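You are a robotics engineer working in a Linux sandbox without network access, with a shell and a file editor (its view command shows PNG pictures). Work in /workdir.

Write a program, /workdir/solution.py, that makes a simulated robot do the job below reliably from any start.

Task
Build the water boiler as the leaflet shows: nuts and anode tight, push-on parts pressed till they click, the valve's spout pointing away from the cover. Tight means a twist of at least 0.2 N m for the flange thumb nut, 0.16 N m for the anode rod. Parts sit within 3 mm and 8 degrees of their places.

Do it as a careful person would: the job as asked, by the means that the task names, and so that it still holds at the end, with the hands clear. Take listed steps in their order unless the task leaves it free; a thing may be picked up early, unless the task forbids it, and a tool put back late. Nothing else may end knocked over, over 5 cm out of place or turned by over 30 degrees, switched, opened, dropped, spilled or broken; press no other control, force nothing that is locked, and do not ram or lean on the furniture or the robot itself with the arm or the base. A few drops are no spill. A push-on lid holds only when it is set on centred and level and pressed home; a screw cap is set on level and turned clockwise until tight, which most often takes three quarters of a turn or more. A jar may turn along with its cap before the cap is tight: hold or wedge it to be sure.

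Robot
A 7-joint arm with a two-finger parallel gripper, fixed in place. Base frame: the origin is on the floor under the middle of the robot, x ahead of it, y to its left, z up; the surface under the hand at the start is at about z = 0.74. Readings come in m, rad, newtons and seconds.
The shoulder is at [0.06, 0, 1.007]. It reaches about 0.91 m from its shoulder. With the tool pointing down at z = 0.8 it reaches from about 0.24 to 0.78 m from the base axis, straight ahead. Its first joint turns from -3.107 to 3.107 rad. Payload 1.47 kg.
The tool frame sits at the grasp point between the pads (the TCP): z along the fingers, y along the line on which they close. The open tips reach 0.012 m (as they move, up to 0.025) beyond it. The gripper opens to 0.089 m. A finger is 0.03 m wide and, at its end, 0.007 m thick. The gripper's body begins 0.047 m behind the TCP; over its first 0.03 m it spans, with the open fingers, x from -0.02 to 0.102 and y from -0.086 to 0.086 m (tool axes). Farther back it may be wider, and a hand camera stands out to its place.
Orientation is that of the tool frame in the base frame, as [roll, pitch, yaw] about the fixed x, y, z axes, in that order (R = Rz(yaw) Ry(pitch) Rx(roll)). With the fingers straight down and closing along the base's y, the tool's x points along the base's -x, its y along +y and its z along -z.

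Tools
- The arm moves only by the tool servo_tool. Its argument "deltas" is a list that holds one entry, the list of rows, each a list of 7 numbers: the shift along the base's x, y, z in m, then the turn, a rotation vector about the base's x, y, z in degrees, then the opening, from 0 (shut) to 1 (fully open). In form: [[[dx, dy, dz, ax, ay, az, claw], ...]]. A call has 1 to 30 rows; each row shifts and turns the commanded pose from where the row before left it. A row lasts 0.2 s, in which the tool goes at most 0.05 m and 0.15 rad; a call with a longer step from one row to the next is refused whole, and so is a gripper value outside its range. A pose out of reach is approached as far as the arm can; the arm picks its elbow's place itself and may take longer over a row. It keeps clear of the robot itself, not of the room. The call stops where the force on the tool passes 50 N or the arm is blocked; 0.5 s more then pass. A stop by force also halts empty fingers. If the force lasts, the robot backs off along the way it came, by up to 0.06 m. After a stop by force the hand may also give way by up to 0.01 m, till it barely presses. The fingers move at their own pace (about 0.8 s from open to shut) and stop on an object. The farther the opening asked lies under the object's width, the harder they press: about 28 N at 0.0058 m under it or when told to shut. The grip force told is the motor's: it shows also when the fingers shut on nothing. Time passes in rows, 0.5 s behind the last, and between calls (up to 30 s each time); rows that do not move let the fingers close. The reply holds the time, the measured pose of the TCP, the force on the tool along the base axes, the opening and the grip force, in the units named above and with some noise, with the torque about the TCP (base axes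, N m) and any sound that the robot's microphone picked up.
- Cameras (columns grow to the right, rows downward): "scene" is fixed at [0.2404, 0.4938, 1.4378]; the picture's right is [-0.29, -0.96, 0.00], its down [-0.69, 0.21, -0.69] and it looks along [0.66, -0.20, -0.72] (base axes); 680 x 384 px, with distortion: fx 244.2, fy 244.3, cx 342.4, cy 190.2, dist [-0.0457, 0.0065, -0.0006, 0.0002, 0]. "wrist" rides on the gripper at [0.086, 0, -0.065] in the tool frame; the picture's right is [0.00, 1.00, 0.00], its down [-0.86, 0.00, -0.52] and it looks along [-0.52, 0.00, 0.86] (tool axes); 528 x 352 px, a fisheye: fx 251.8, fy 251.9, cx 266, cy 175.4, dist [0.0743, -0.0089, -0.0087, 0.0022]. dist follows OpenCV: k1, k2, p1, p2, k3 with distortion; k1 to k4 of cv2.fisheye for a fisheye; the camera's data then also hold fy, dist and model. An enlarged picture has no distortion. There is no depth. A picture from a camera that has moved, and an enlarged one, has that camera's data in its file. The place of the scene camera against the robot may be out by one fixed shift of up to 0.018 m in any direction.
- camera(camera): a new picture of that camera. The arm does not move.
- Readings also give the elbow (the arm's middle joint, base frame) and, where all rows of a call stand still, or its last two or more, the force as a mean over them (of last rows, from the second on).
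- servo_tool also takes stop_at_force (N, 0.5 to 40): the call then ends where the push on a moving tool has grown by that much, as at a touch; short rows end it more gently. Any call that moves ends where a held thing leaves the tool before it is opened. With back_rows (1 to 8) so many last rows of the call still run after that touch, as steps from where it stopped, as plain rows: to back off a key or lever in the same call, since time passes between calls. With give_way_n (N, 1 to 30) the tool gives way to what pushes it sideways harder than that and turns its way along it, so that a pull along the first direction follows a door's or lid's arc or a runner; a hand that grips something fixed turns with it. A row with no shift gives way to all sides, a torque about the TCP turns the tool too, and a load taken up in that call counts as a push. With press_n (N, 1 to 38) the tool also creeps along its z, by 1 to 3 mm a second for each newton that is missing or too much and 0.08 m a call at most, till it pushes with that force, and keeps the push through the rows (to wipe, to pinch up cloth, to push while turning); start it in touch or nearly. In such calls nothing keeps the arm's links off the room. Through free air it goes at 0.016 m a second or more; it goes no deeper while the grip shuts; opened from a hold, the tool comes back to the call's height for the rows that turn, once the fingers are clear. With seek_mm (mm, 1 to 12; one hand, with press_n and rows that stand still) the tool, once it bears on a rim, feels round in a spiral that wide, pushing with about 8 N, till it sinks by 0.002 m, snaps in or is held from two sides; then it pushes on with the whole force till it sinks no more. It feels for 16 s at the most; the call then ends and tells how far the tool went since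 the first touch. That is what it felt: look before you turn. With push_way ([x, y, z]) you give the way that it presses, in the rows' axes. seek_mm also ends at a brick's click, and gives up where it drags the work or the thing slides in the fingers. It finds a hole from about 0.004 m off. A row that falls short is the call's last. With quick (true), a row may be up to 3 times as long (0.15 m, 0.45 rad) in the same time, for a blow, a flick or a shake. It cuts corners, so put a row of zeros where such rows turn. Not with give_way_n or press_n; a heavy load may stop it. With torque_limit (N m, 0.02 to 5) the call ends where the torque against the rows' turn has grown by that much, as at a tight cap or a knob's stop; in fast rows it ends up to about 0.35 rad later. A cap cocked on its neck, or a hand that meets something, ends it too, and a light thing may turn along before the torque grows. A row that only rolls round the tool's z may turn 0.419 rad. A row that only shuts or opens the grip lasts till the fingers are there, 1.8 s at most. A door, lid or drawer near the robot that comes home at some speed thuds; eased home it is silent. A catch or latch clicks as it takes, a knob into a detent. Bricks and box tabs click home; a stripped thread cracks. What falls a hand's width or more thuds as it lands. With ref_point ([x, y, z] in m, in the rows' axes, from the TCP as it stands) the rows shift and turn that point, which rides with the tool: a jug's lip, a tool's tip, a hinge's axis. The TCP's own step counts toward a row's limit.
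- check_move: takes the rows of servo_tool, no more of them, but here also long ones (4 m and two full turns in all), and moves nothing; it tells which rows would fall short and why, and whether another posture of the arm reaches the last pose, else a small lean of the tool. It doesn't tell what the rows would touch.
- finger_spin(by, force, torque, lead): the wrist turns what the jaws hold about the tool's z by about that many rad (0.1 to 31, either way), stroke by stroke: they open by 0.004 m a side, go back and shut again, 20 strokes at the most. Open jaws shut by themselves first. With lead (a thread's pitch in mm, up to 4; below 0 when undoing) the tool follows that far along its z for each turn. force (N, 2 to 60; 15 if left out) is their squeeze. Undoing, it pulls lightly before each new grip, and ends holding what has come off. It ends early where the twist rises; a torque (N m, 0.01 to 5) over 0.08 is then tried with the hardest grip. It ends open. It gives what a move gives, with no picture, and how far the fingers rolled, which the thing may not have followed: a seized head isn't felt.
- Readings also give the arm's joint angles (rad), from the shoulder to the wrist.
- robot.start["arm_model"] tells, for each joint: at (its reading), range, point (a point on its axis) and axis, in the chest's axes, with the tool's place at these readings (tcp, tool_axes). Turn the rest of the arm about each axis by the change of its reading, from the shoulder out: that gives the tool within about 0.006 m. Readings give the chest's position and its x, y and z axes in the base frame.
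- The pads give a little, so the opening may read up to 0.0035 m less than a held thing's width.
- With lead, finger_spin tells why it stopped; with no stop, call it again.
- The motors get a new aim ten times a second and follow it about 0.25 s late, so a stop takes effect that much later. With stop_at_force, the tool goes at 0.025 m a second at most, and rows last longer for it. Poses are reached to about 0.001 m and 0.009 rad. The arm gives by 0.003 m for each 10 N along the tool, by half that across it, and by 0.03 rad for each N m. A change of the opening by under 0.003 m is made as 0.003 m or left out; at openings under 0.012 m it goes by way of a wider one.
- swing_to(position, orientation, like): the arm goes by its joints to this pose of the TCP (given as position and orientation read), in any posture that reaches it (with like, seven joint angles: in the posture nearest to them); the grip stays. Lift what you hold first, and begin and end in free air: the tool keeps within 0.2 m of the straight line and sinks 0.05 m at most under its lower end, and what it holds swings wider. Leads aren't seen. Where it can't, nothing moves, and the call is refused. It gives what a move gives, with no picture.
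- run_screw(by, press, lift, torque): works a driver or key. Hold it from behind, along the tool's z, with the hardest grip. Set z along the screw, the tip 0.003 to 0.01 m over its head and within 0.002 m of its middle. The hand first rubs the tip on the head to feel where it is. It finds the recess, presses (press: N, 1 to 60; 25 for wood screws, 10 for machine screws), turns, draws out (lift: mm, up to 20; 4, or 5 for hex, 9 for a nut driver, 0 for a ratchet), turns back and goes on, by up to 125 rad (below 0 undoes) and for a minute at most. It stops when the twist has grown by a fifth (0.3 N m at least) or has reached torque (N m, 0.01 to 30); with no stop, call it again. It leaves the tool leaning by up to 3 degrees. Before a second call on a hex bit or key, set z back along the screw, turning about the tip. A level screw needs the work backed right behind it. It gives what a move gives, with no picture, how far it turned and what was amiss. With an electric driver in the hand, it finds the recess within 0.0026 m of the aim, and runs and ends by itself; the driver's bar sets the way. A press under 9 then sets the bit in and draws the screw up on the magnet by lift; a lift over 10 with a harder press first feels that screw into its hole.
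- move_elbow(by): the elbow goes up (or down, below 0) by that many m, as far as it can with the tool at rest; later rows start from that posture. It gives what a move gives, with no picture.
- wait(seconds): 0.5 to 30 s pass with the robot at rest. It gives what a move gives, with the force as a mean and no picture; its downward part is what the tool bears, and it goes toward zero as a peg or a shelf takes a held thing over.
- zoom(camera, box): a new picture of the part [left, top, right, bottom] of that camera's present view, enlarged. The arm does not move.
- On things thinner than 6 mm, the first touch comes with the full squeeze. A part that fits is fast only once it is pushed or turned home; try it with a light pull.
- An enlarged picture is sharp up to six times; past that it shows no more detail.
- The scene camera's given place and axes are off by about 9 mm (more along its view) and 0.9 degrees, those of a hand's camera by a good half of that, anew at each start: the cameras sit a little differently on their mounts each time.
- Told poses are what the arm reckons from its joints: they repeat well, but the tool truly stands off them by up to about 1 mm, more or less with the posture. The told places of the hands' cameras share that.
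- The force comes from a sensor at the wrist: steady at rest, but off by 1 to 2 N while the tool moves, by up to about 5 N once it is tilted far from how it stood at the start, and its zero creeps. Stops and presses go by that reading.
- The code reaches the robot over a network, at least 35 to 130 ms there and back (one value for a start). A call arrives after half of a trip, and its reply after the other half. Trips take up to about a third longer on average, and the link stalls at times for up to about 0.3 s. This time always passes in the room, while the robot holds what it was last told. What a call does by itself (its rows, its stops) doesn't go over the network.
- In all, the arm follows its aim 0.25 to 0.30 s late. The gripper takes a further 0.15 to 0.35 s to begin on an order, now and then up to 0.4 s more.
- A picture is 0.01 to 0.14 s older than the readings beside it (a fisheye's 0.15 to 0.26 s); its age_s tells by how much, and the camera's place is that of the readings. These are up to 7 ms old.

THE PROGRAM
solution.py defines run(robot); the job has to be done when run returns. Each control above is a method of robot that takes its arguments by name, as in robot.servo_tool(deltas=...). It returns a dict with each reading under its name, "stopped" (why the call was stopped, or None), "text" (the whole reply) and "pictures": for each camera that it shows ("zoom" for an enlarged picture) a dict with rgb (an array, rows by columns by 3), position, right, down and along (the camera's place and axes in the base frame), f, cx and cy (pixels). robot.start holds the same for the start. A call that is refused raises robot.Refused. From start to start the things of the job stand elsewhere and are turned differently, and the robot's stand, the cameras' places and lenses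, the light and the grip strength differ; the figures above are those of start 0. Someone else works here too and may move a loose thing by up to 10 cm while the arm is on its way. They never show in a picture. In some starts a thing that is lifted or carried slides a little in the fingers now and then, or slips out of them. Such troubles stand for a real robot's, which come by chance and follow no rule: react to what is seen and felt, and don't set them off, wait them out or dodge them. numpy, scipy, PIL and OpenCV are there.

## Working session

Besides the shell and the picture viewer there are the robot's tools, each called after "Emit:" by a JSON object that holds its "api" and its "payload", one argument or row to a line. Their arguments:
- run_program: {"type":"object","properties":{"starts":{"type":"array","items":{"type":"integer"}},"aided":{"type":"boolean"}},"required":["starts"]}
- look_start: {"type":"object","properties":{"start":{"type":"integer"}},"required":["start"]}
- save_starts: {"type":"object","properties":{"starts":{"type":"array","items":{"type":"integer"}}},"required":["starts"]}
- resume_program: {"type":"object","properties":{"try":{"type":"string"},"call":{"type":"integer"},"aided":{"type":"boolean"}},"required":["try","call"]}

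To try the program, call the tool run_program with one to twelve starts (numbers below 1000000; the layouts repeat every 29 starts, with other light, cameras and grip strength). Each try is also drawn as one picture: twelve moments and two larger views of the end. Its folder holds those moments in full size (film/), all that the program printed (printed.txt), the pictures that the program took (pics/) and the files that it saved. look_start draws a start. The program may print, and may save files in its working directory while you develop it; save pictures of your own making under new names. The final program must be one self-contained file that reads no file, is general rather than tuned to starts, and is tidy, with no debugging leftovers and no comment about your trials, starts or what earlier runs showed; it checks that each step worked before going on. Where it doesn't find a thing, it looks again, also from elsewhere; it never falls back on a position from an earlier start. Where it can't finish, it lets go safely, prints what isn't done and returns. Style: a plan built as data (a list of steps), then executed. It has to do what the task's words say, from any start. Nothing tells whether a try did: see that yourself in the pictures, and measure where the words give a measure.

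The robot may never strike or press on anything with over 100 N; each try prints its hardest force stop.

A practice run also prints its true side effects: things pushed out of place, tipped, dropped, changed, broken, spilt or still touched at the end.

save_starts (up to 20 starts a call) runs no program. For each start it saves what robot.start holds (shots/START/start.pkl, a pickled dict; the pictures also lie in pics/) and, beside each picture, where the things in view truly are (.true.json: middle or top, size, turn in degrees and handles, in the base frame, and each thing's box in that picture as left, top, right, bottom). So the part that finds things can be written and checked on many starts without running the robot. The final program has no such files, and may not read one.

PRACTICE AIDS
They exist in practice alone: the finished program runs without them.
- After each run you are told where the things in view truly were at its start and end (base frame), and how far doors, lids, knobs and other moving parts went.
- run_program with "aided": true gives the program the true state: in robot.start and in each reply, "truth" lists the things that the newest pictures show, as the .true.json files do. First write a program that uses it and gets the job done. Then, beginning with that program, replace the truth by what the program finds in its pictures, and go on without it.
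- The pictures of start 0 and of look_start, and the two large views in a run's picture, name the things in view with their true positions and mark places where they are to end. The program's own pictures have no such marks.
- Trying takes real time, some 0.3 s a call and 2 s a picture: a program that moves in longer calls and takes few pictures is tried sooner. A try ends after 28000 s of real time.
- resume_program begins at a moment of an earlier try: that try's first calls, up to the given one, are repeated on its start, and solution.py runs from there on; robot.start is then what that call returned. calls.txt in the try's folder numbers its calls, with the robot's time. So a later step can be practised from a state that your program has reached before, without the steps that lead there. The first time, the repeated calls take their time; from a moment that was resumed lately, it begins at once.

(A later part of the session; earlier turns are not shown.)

```bash
mkdir -p /workdir/ex; cd /workdir; cat > ex/base.py <<'E'
import numpy as np, cv2, pickle, time
from scipy.spatial.transform import Rotation as Rot
def unit(v):
    v=np.asarray(v,float); return v/np.linalg.norm(v)
def rv(v): return Rot.from_rotvec(v).as_matrix()
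def logr(R): return Rot.from_matrix(R).as_rotvec()
def rz(a): return rv([0,0,a])
def down(yaw,tilt=0):
    "tool x (camera side) toward heading yaw; tilt>0 swings the fingers toward the camera side"
    c,s=np.cos(yaw),np.sin(yaw)
    return np.array([[c,s,0],[s,-c,0],[0,0,-1.]])@rv([0,tilt,0])
class Kin:
    def __init__(s,start):
        m=start['arm_model']; s.at=np.array(m['at']); s.rng=np.array(m['range'])
        o=np.array(start['chest position'])
        s.pt=np.array(m['point'])+o; s.ax=np.array([unit(a) for a in m['axis']]); s.tcp=np.array(m['tcp'])+o; s.R=np.array(m['tool_axes']).T
    def fk(s,q):
        R=np.eye(3); t=np.zeros(3); P=[];A=[]
        Rs=Rot.from_rotvec(s.ax*(np.asarray(q)-s.at)[:,None]).as_matrix()
        for i in range(7):
            P.append(R@s.pt[i]+t); A.append(R@s.ax[i])
            t=t+R@(s.pt[i]-Rs[i]@s.pt[i]); R=R@Rs[i]
        return R@s.tcp+t,R@s.R,np.array(P),np.array(A)
    def ik(s,p,R,q0=None):
        az=np.arctan2(p[1],p[0]-.06)
        if q0 is None:
            q0=np.array([az,0.2,0,1.2,0,1.0,0]); _,R0,_,_=s.fk(q0); x=R0.T@R[:,0]; q0[6]=np.arctan2(x[1],x[0])
        q=np.array(q0,float)
        for i in range(60):
            pp,RR,P,A=s.fk(q); e=np.r_[p-pp,0.3*logr(R@RR.T)]
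            if np.linalg.norm(e)<1e-4: return q
            J=np.vstack([np.cross(A,pp-P).T,0.3*A.T]); J[:,2]=0
            d=J.T@np.linalg.solve(J@J.T+1e-4*np.eye(6),e); q+=d*min(1,0.4/np.abs(d).max())
        return None
class Arm:
    def __init__(s,robot):
        s.r=robot; s.k=Kin(robot.start); s.take(robot.start); s.claw=min(1,s.w/0.0887); s.log=[]
    def take(s,r):
        s.last=r; s.p=np.array(r['position']); s.R=Rot.from_euler('xyz',r['orientation']).as_matrix(); s.q=np.array(r['joint angles']); s.w=r['gripper_width']; s.f=np.array(r['force']); return r
    def rows(s,rows,**k): return s.take(s.r.servo_tool(deltas=[[list(map(float,x)) for x in rows]],**k))
    def go(s,p,R=None,step=0.04,**k):
        R=s.R if R is None else R
        d=np.array(p)-s.p; w=logr(R@s.R.T); n=int(max(1,np.ceil(np.linalg.norm(d)/step),np.ceil(np.linalg.norm(w)/0.14)))
        row=[*(d/n),*np.degrees(w/n),s.claw]
        while n>0:
            r=s.rows([row]*min(n,30),**k); n-=30
            if r['stopped']: print('STOP',r['stopped']); break
        return r
    def swing(s,p,R):
        q=s.k.ik(np.array(p),R)
        if q is None: print('no ik',p); return None
        try: return s.take(s.r.swing_to(position=list(map(float,p)),orientation=list(map(float,Rot.from_matrix(R).as_euler('xyz'))),like=list(map(float,q))))
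        except s.r.Refused as e: print('refused',e,q.round(2))
    def grip(s,w):
        s.claw=float(np.clip(w/0.0887,0,1)); return s.rows([[0,0,0,0,0,0,s.claw]])
    def zoom(s,box,tag=''):
        r=s.r.zoom(camera='wrist',box=[float(b) for b in box]); s.n=getattr(s,'n',0)+1
        print('pic',s.n,tag,[round(b,1) for b in box],{k:r['pictures']['zoom'][k] for k in('f','cx','cy')}); 
        if 'truth' in r: s.truth=r['truth']
        return r['pictures']['zoom']
    def look(s,P,half,tag=''):
        w=s.r.start['pictures']['wrist']; R0=Rot.from_euler('xyz',s.r.start['orientation']).as_matrix()
        Rc=s.R@R0.T@np.array([w['right'],w['down'],w['along']]).T; c=s.p+s.R@R0.T@(w['position']-np.array(s.r.start['position']))
        X=Rc.T@(np.array(P)-c)
        u=cv2.fisheye.projectPoints(X.reshape(1,1,3),np.zeros(3),np.zeros(3),np.array([[w['f'],0,w['cx']],[0,w['fy'],w['cy']],[0,0,1]]),w['dist'])[0].ravel()
        h=max(44,w['f']*np.arctan(half/np.linalg.norm(X)))
        return s.zoom([max(0,u[0]-h),max(0,u[1]-h),min(528,u[0]+h),min(352,u[1]+h)],tag)
    def camat(s,P,dist,yaw,tilt,el=0):
        "tool pose that puts P on a camera ray el above the axis"
        R=down(yaw,tilt); a=np.radians(-31.1)+el
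        return np.array(P)-R@(np.array([.087,0,-.065])+dist*np.array([np.sin(a),0,np.cos(a)])),R
    def show(s,tag=''):
        r=s.last; print(tag,'t',r['time'],'p',r['position'],'o',r['orientation'],'f',r['force'],'tq',r['wrist_torque'],'w',r['gripper_width'],r['finger_force'],'q',r['joint angles'],r['stopped'])
E
cat > ex/e1.py <<'E'
def run(robot):
    a=Arm(robot); D=np.radians
    t0=time.time()
    a.swing([0.45,0.05,1.08],down(0)); a.show('swing'); print(a.last['text']); print('fk',a.k.fk(a.q)[0])
    T=np.array([0.505,0.05,0.83])
    for yaw,tilt in [(0,0),(90,0),(-90,0),(150,0),(-150,0),(0,20)]:
        p,R=a.camat(T,0.3,D(yaw),D(tilt),D(12))
        if abs(yaw)==150: a.swing(p,R)
        else: a.go(p,R)
        a.show('go'); print('  err',((a.p-p)*1000).round(2),logr(a.R@R.T).round(4),'fk',((a.k.fk(a.q)[0]-a.p)*1000).round(1))
        a.go(p,R); print('  err2',((a.p-p)*1000).round(2),logr(a.R@R.T).round(4))
        a.go(p,R); print('  err3',((a.p-p)*1000).round(2),logr(a.R@R.T).round(4))
        a.look(T,0.19,'tank'); a.look([0.506,0.12,0.84],0.075,'flange'); a.look([0.504,-0.04,0.84],0.08,'pipes')
    print([t['name'] for t in a.truth])
    a.go([0.45,0.05,1.08],down(0))
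    for w in [0.0887,0.06,0.04,0.03,0.02,0.01,0]:
        a.grip(w); a.show('grip'); a.zoom([146,132,386,352],'fingers %.3f'%w)
    print(time.time()-t0)
E
cat ex/base.py ex/e1.py > solution.py
```

```text
(no output)
```

Emit:
{"api": "run_program", "payload": {
  "starts": [0],
  "aided": true
}}

```text
start 0: the program ran to its end; ended at 50 s after 52 calls; force stops 0; side effects: none; picture: runs/006_start0/film.png
truly, at the start (base frame, m): boiler tank middle [0.505, 0.05, 0.812], turned -91.0 degrees; flange gasket middle [0.679, -0.133, 0.746], turned -87.0 degrees; heating element middle [0.356, -0.414, 0.794], turned -85.0 degrees; insulating bush middle [0.342, 0.352, 0.746], turned -173.0 degrees; insulating bush middle [0.531, 0.25, 0.746], turned 11.0 degrees; insulating bush middle [0.414, 0.47, 0.746], turned 83.0 degrees; insulating bush middle [0.309, 0.188, 0.746], turned -112.0 degrees; red pipe collar middle [0.334, 0.093, 0.745], turned 51.0 degrees; blue pipe collar middle [0.533, 0.489, 0.745], turned -131.0 degrees; flange thumb nut middle [0.298, -0.116, 0.747], turned 12.0 degrees; flange thumb nut middle [0.354, -0.178, 0.747], turned -82.0 degrees; flange thumb nut middle [0.65, -0.362, 0.747], turned 51.0 degrees; rod thermostat middle [0.651, -0.004, 0.759], turned 74.0 degrees; terminal cover middle [0.729, 0.37, 0.779], turned 119.0 degrees; thermostat knob middle [0.595, 0.521, 0.749], turned -94.0 degrees; anode rod middle [0.269, -0.249, 0.749], turned -129.0 degrees
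truly, at the end (base frame, m): boiler tank middle [0.505, 0.05, 0.812], turned -91.0 degrees; flange gasket middle [0.679, -0.133, 0.746], turned -87.0 degrees; heating element middle [0.356, -0.414, 0.794], turned -85.0 degrees; insulating bush middle [0.342, 0.352, 0.746], turned -173.0 degrees; insulating bush middle [0.531, 0.25, 0.746], turned 11.0 degrees; insulating bush middle [0.414, 0.47, 0.746], turned 83.0 degrees; insulating bush middle [0.309, 0.188, 0.746], turned -112.0 degrees; red pipe collar middle [0.334, 0.093, 0.745], turned 51.0 degrees; blue pipe collar middle [0.533, 0.489, 0.745], turned -131.0 degrees; flange thumb nut middle [0.298, -0.116, 0.747], turned 12.0 degrees; flange thumb nut middle [0.6, -0.201, 0.747], turned 171.0 degrees; flange thumb nut middle [0.354, -0.178, 0.747], turned -82.0 degrees; flange thumb nut middle [0.65, -0.362, 0.747], turned 51.0 degrees; rod thermostat middle [0.651, -0.004, 0.759], turned 74.0 degrees; terminal cover middle [0.729, 0.37, 0.779], turned 119.0 degrees; thermostat knob middle [0.595, 0.521, 0.749], turned -94.0 degrees
0.0015 -0.0049 -0.0005]
pic 16 tank [np.float64(123.2), 0, np.float64(407.3), np.float64(265.7)] {'f': 363.9, 'cx': 265.5, 'cy': 352.7}
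pic 17 flange [np.float64(142.9), np.float64(61.7), np.float64(266.8), np.float64(185.6)] {'f': 946.1, 'cx': 524.6, 'cy': 485.6}
pic 18 pipes [np.float64(277.4), np.float64(60.7), np.float64(407.0), np.float64(190.3)] {'f': 870.8, 'cx': -39.7, 'cy': 466.2}
['boiler tank', 'flange gasket', 'heating element', 'insulating bush', 'insulating bush', 'insulating bush', 'insulating bush', 'red pipe collar', 'blue pipe collar', 'flange thumb nut', 'flange thumb nut', 'flange thumb nut', 'rod thermostat', 'terminal cover', 'thermostat knob', 'anode rod']
grip t 41.9 p [0.4495, 0.0503, 1.0798] o [3.142, 0.003, 0.0] f [0.0, -0.3, 0.1] tq [0.04, 0.01, -0.01] w 0.0887 0.0 q [0.543, -0.311, -0.349, 2.012, -0.105, 1.426, 0.227] None
pic 19 fingers 0.089 [146, 132, 386, 352] {'f': 444.7, 'cx': 263.8, 'cy': 110.7}
grip t 43.4 p [0.4495, 0.0503, 1.0798] o [3.142, 0.003, 0.0] f [-0.1, -0.2, 0.0] tq [0.03, -0.01, -0.01] w 0.06 0.1 q [0.543, -0.311, -0.349, 2.012, -0.105, 1.426, 0.227] None
pic 20 fingers 0.060 [146, 132, 386, 352] {'f': 444.7, 'cx': 263.8, 'cy': 110.7}
grip t 44.7 p [0.4495, 0.0503, 1.0799] o [3.142, 0.003, 0.0] f [0.0, -0.2, 0.1] tq [0.05, 0.0, -0.01] w 0.0401 0.1 q [0.543, -0.311, -0.349, 2.012, -0.105, 1.426, 0.227] None
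pic 21 fingers 0.040 [146, 132, 386, 352] {'f': 444.7, 'cx': 263.8, 'cy': 110.7}
grip t 45.8 p [0.4495, 0.0503, 1.0798] o [3.142, 0.003, 0.0] f [0.1, -0.3, 0.1] tq [0.05, 0.01, -0.01] w 0.03 0.0 q [0.543, -0.311, -0.349, 2.012, -0.105, 1.426, 0.227] None
pic 22 fingers 0.030 [146, 132, 386, 352] {'f': 444.7, 'cx': 263.8, 'cy': 110.7}
grip t 47.1 p [0.4495, 0.0503, 1.0798] o [3.142, 0.003, 0.0] f [0.0, -0.2, 0.2] tq [0.04, 0.0, -0.01] w 0.0199 0.0 q [0.543, -0.311, -0.349, 2.012, -0.105, 1.426, 0.227] None
pic 23 fingers 0.020 [146, 132, 386, 352] {'f': 444.7, 'cx': 263.8, 'cy': 110.7}
grip t 48.2 p [0.4495, 0.0503, 1.0798] o [3.142, 0.003, 0.0] f [0.0, -0.3, 0.1] tq [0.05, -0.01, -0.02] w 0.0101 0.0 q [0.543, -0.311, -0.349, 2.012, -0.105, 1.426, 0.227] None
pic 24 fingers 0.010 [146, 132, 386, 352] {'f': 444.7, 'cx': 263.8, 'cy': 110.7}
grip t 49.5 p [0.4495, 0.0503, 1.0798] o [3.142, 0.003, 0.0] f [0.0, -0.2, 0.1] tq [0.03, 0.01, -0.01] w 0.0 23.0 q [0.543, -0.311, -0.349, 2.012, -0.105, 1.426, 0.227] None
pic 25 fingers 0.000 [146, 132, 386, 352] {'f': 444.7, 'cx': 263.8, 'cy': 110.7}
67.30189776420593
```

```bash
cd /workdir; head -60 runs/006_start0/printed.txt | grep -v '^pic' | cut -c1-260; python3 mont.py v/a.png 4 0.9 runs/006_start0/pics/00[1-9]_zoom.png runs/006_start0/pics/01[678]_zoom.png;  python3 mont.py v/b.png 4 0.8 runs/006_start0/pics/019_zoom.png runs/006_start0/pics/02*_zoom.png; cat runs/006_start0/pics/002_zoom.json
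```

```text
swing t 3.7 p [0.4496, 0.0504, 1.0802] o [3.138, 0.0, 0.0] f [0.2, -0.2, 0.1] tq [0.03, 0.04, -0.01] w 0.0887 0.1 q [0.106, -0.29, 0.021, 2.014, 0.002, 1.417, 0.126] None
time: 3.7
position: [0.4496, 0.0504, 1.0802]
orientation: [3.138, 0.0, 0.0]
force: [0.2, -0.2, 0.1]
wrist_torque: [0.03, 0.04, -0.01]
gripper_width: 0.0887
finger_force: 0.1
joint angles: [0.106, -0.29, 0.021, 2.014, 0.002, 1.417, 0.126]
elbow: [0.0271, -0.002, 1.3029]
chest position: [-0.0, -0.0001, 1.007]
chest axes: [[1.0, 0.0, 0.0], [0.0, 1.0, 0.0], [0.0, 0.0, 1.0]]
fk [0.44983272 0.05027964 1.08029477]
go t 4.7 p [0.5168, 0.0497, 1.0484] o [-3.136, 0.002, 0.0] f [-0.3, 0.0, 0.6] tq [0.0, -0.05, 0.0] w 0.0887 0.1 q [0.096, -0.066, 0.009, 1.881, 0.005, 1.328, 0.105] None
  err [ 0.63 -0.3  -0.08] [ 0.0056  0.002  -0.    ] fk [ 0.4 -0.4 -0.1]
  err2 [-0.07 -0.8  -0.18] [-0.0016  0.002  -0.002 ]
  err3 [ 0.33  1.1  -0.48] [-0.0036  0.003   0.    ]
go t 9.6 p [0.5042, 0.0607, 1.0488] o [3.141, -0.007, 1.574] f [-0.3, -0.1, -0.1] tq [0.01, -0.04, -0.01] w 0.0887 0.1 q [0.166, -0.106, -0.033, 1.923, 0.005, 1.325, -1.442] None
  err [-0.8  -0.47  0.32] [ 0.007  -0.0006  0.0032] fk [-0.1 -0.2 -0.1]
  err2 [-0.7  -0.37  0.12] [-0.      0.0036  0.0022]
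  err3 [0.6  0.23 0.02] [-0.      0.0036  0.0022]
go t 17.4 p [0.5051, 0.0419, 1.0475] o [3.131, 0.003, -2.133] f [-0.2, 0.0, 0.2] tq [-0.01, -0.03, -0.01] w 0.0887 0.0 q [2.581, -1.77, -0.504, 1.775, -1.592, 2.642, -3.06] None
  err [ 0.1   3.07 -0.98] [ 0.0059  0.0095 -0.5622] fk [ 0.  -0.3  0.3]
  err2 [ 0.6   3.47 -0.98] [ 0.0024  0.0084 -0.5642]
  err3 [ 0.5   3.47 -0.98] [ 0.0024  0.0084 -0.5642]
go t 23.1 p [0.4959, 0.0551, 1.0484] o [-3.138, -0.004, 2.621] f [0.0, 0.1, 0.2] tq [-0.01, -0.01, 0.01] w 0.0887 0.1 q [0.145, -0.133, -0.016, 1.951, -0.003, 1.326, -2.492] None
  err [ 0.57 -0.48 -0.08] [-0.0011  0.0053  0.003 ] fk [0.1 0.8 0.3]
  err2 [-0.63  0.12 -0.68] [ 0.0042 -0.0059 -0.006 ]
  err3 [-0.63  0.42  0.72] [-0.0039 -0.0035  0.004 ]
go t 31.6 p [0.495, 0.0447, 1.0481] o [3.14, 0.0, -2.618] f [-0.5, 0.1, 0.0] tq [-0.02, -0.06, 0.0] w 0.0887 0.0 q [0.024, -0.143, 0.072, 1.963, 0.012, 1.323, 2.709] None
  err [-0.33  0.28 -0.38] [ 0.0014  0.0008 -0.    ] fk [-0.4 -0.2 -0.1]
  err2 [ 0.47 -0.12  0.82] [0.0014 0.0008 0.002 ]
  err3 [-0.13  0.28 -0.58] [0.0014 0.0008 0.002 ]
go t 38.0 p [0.44, 0.0501, 1.0381] o [-3.133, -0.349, -0.002] f [0.6, 0.1, -0.2] tq [-0.02, 0.08, 0.0] w 0.0887 0.0 q [0.487, -0.621, -0.278, 2.48, -0.288, 0.937, 0.365] None
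  err [-0.77  0.1  -1.03] [0.0081 0.0001 0.0009] fk [ 0.3 -0.4 -0.2]
  err2 [ 0.13 -0.1  -0.03] [ 0.0015  0.0031 -0.0015]
  err3 [0.13 0.   0.07] [-0.0015 -0.0049 -0.0005]
['boiler tank', 'flange gasket', 'heating element', 'insulating bush', 'insulating bush', 'insulating bush', 'insulating bush', 'red pipe collar', 'blue pipe collar', 'flange thumb nut', 'flange thumb nut', 'flange thumb nut', 'rod thermostat', 'terminal cover
grip t 41.9 p [0.4495, 0.0503, 1.0798] o [3.142, 0.003, 0.0] f [0.0, -0.3, 0.1] tq [0.04, 0.01, -0.01] w 0.0887 0.0 q [0.543, -0.311, -0.349, 2.012, -0.105, 1.426, 0.227] None
grip t 43.4 p [0.4495, 0.0503, 1.0798] o [3.142, 0.003, 0.0] f [-0.1, -0.2, 0.0] tq [0.03, -0.01, -0.01] w 0.06 0.1 q [0.543, -0.311, -0.349, 2.012, -0.105, 1.426, 0.227] None[ WARN:0@0.034] global loadsave.cpp:275 findDecoder imread_('runs/006_start0/pics/01[678]_zoom.png'): can't open/read file: check file path/integrity
Traceback (most recent call last):
  File "/workdir/mont.py", line 13, in <module>
    mont(sys.argv[4:],sys.argv[1],int(sys.argv[2]),float(sys.argv[3]))
    ~~~~^^^^^^^^^^^^^^^^^^^^^^^^^^^^^^^^^^^^^^^^^^^^^^^^^^^^^^^^^^^^^^
  File "/workdir/mont.py", line 4, in mont
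    ims=[cv2.resize(i,None,fx=scale,fy=scale,interpolation=cv2.INTER_CUBIC if scale>1 else cv2.INTER_AREA) for i in ims]
         ~~~~~~~~~~^^^^^^^^^^^^^^^^^^^^^^^^^^^^^^^^^^^^^^^^^^^^^^^^^^^^^^^^^^^^^^^^^^^^^^^^^^^^^^^^^^^^^^^
cv2.error: OpenCV(4.12.0) /io/opencv/modules/imgproc/src/resize.cpp:4208: error: (-215:Assertion failed) !ssize.empty() in function 'resize'

[ WARN:0@0.006] global loadsave.cpp:275 findDecoder imread_('runs/006_start0/pics/019_zoom.png'): can't open/read file: check file path/integrity
Traceback (most recent call last):
  File "/workdir/mont.py", line 13, in <module>
    mont(sys.argv[4:],sys.argv[1],int(sys.argv[2]),float(sys.argv[3]))
    ~~~~^^^^^^^^^^^^^^^^^^^^^^^^^^^^^^^^^^^^^^^^^^^^^^^^^^^^^^^^^^^^^^
  File "/workdir/mont.py", line 4, in mont
    ims=[cv2.resize(i,None,fx=scale,fy=scale,interpolation=cv2.INTER_CUBIC if scale>1 else cv2.INTER_AREA) for i in ims]
         ~~~~~~~~~~^^^^^^^^^^^^^^^^^^^^^^^^^^^^^^^^^^^^^^^^^^^^^^^^^^^^^^^^^^^^^^^^^^^^^^^^^^^^^^^^^^^^^^^
cv2.error: OpenCV(4.12.0) /io/opencv/modules/imgproc/src/resize.cpp:4208: error: (-215:Assertion failed) !ssize.empty() in function 'resize'

cat: runs/006_start0/pics/002_zoom.json: No such file or directory
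```

View /workdir/v/a.png

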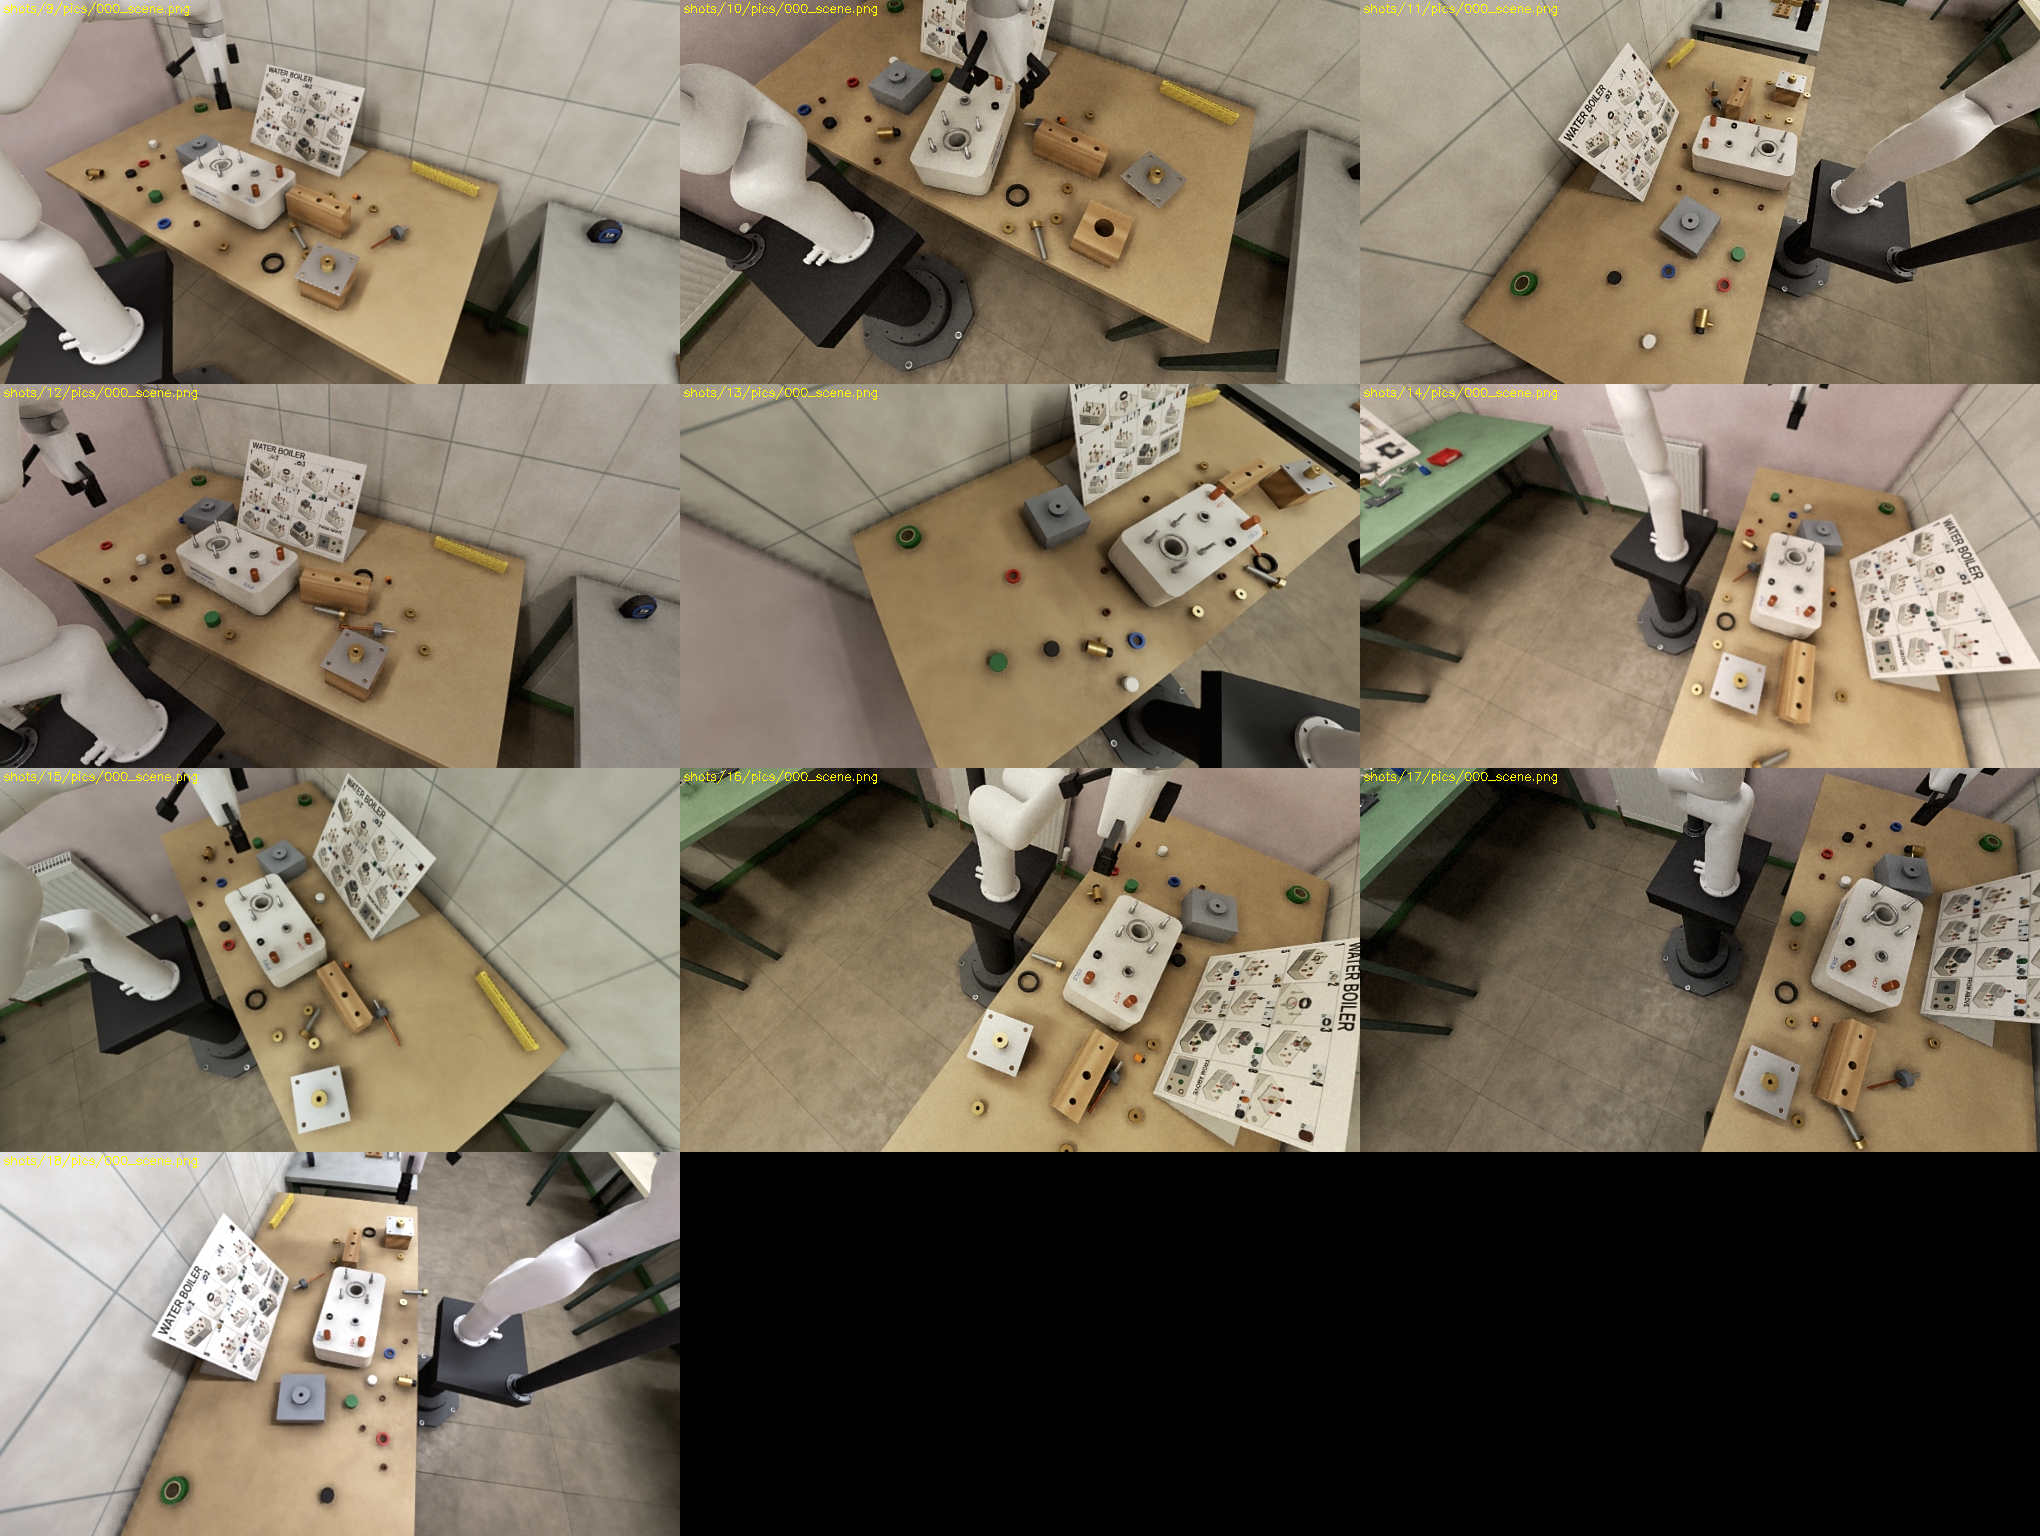

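View /workdir/v/b.png

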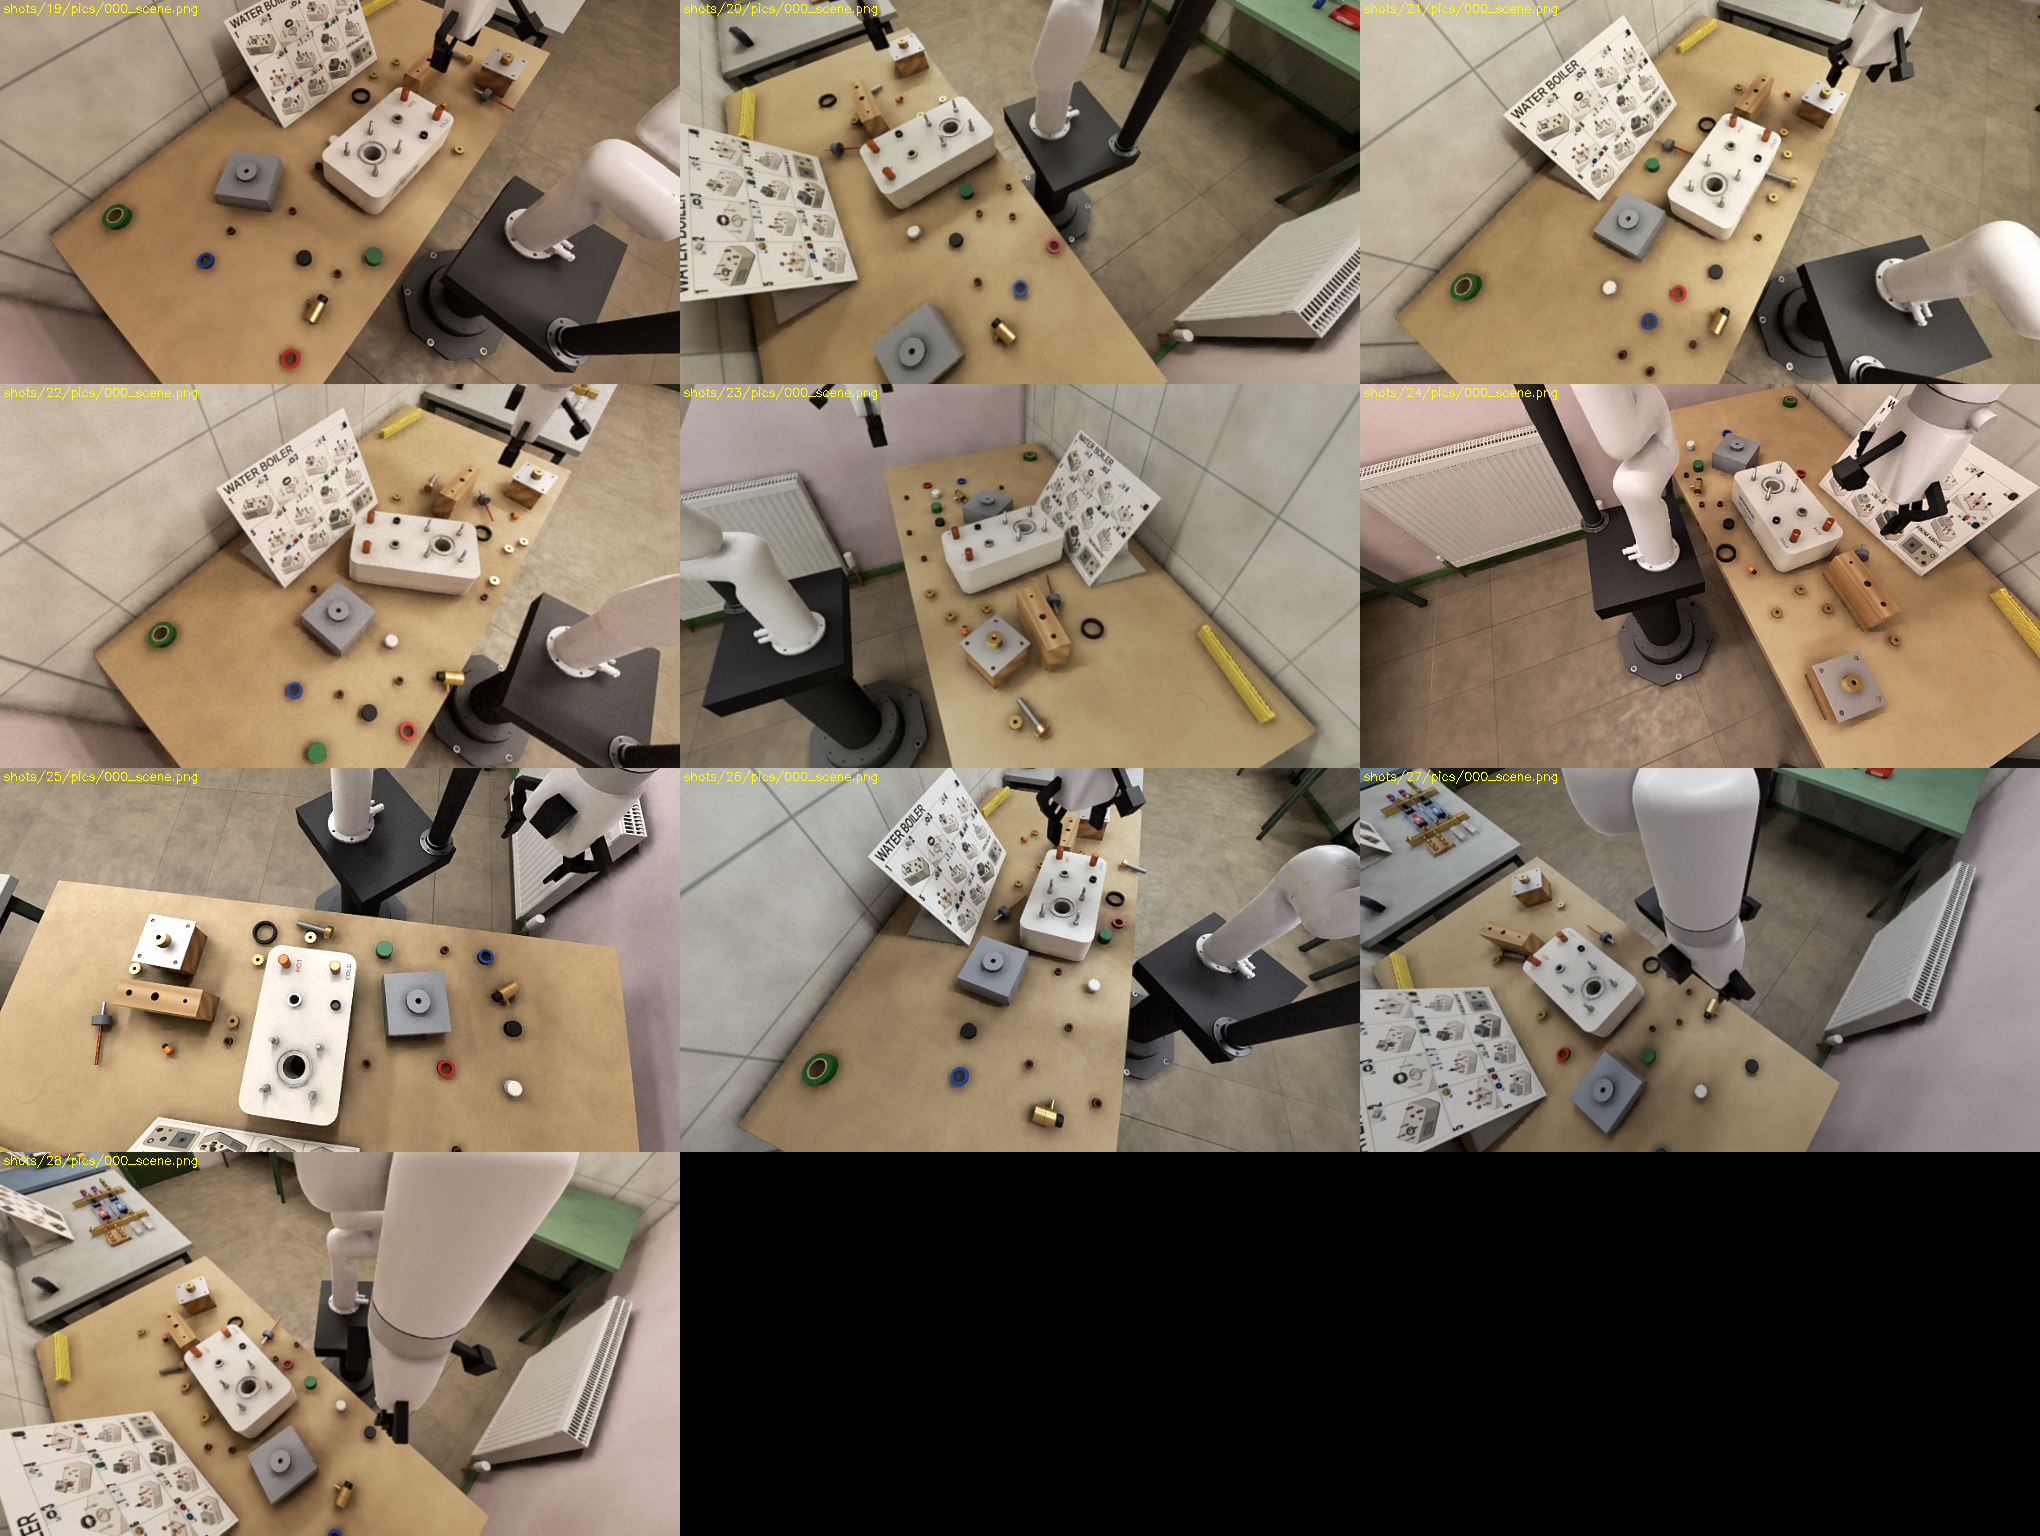

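```bash
cd /workdir; cat > m.sh <<'E'
#!/bin/bash
# m.sh run cols scale first last : montage of zoom pictures by order of taking -> v/a.png
rm -f v/a.png; F=$(ls runs/$1*/pics/*_zoom.png | sort -V | sed -n "$4,$5p"); python3 mont.py v/a.png $2 $3 $F
E
chmod +x m.sh; ./m.sh 006 3 1 1 6; cat $(ls runs/006*/pics/*_zoom.json | head -1)
```

```text
{"position": [0.6037, 0.0513, 1.1126], "right": [-0.0005, -1.0, 0.0032], "down": [-0.8539, 0.0022, 0.5206], "along": [-0.5206, -0.0025, -0.8539], "f": 363.1, "cx": 264.2, "cy": 353.3, "age_s": 0.249}
```

View /workdir/v/a.png

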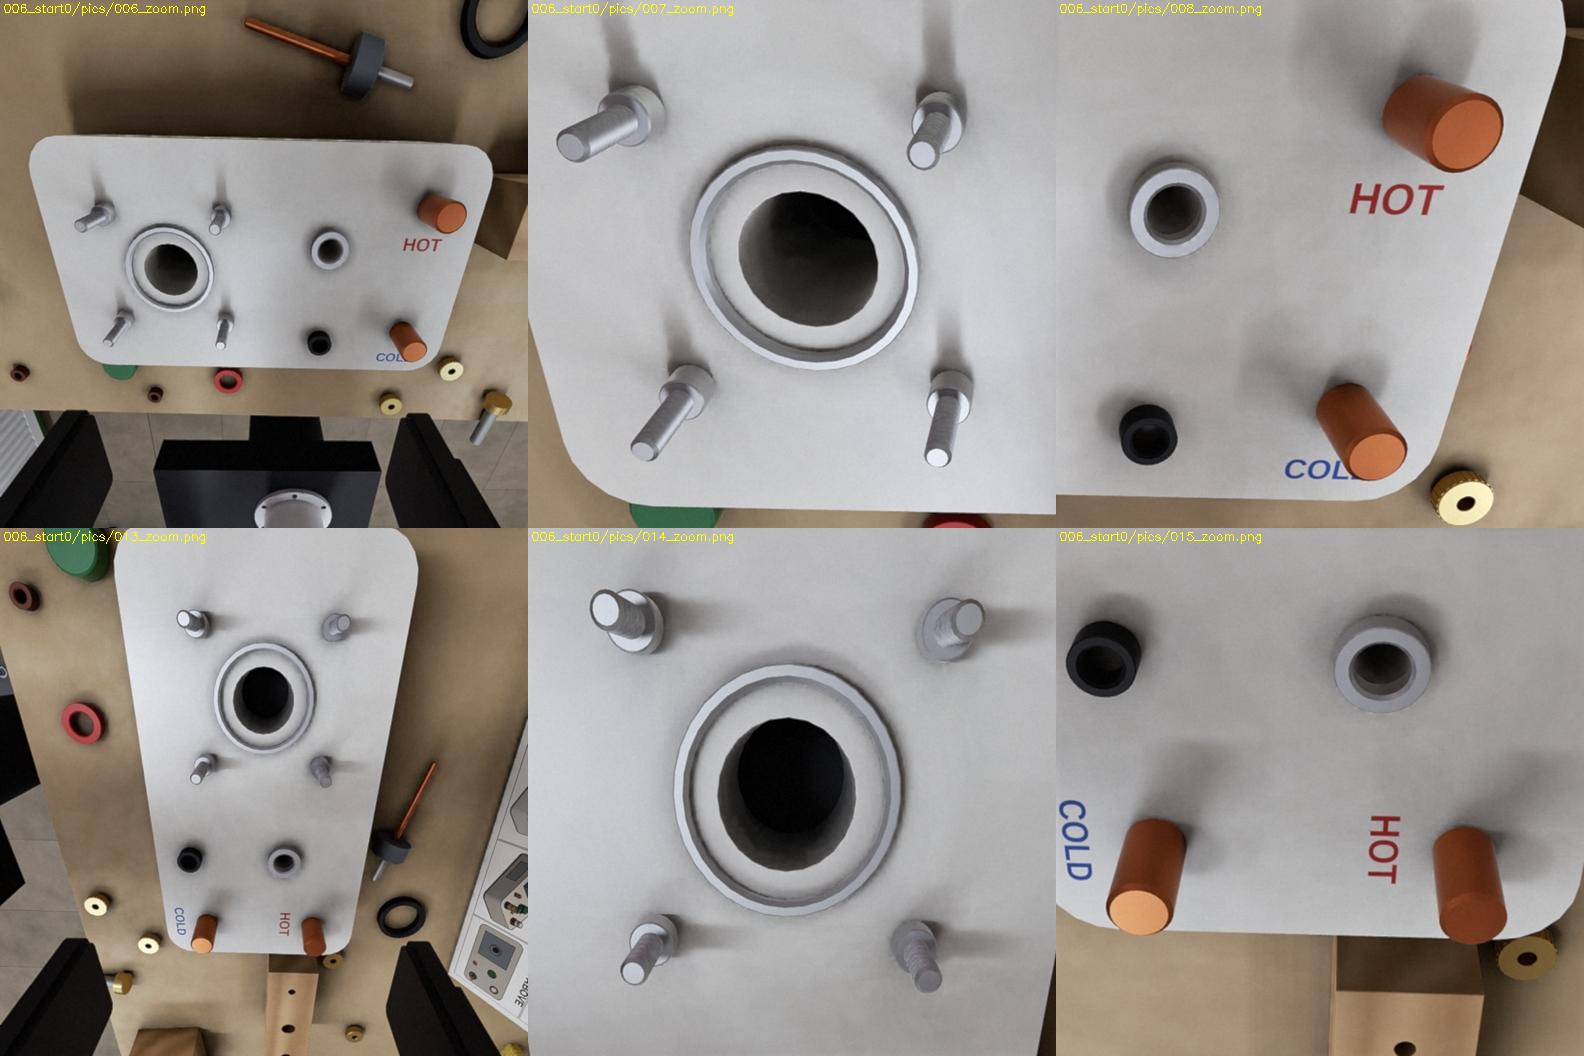

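```bash
cd /workdir; ./m.sh 006 4 0.7 19 25; cat > ex/e2.py <<'E'
def run(robot):
    a=Arm(robot); D=np.radians
    a.swing([0.45,0.05,1.05],down(0))
    # small-move behaviour
    for k in range(4):
        a.rows([[0,0,0,0,0,0,1]]); print('zero',a.p,a.last['orientation'])
    for st in [0.0001,0.0003,0.001]:
        for k in range(8):
            a.rows([[st,0,0,0,0,0,1]]); print('dx',st,a.p,a.last['orientation'],a.q)
    for k in range(6):
        a.rows([[0,0,0,0.1,0,0,1]]); print('rx',a.p,a.last['orientation'])
    P={'gasket':([.679,-.133,.746],.045),'thermo':([.651,-.004,.755],.085),'nut':([.354,-.178,.747],.025),'anode':([.269,-.249,.75],.065),'element':([.356,-.414,.81],.10),
       'lamp':([.435,-.137,.75],.04),'rack':([.535,-.21,.79],.11),'red':([.334,.093,.745],.03),'bush':([.309,.188,.746],.02),'green':([.36,.21,.753],.04),'valve':([.45,.36,.755],.06),'white':([.385,.51,.75],.04),'knob':([.595,.521,.75],.03),'blue':([.533,.489,.745],.03),'cover':([.729,.37,.79],.11)}
    for n,(T,h) in P.items():
        az=np.arctan2(T[1],T[0]-.06); r=np.hypot(T[0]-.06,T[1])
        for yaw,tilt,el in ([(0,5,22),(100,0,0)] if r<.55 else [(120,15,22),(-130,10,0)]):
            p,R=a.camat(T,0.26 if h<.09 else .3,az+D(yaw),D(tilt),D(el))
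            if n in('gasket','thermo'): p,R=a.camat(T,0.32,az+D(yaw),D(tilt),D(el))
            a.swing(p,R); a.look(T,h,n)
            print([ (t['name'],t['centre'],t['size'],t['yaw'],t['tilt']) for t in a.truth if np.linalg.norm(np.array(t['centre'])-T)<.04])
E
cat ex/base.py ex/e2.py > solution.py
```

```text
(no output)
```

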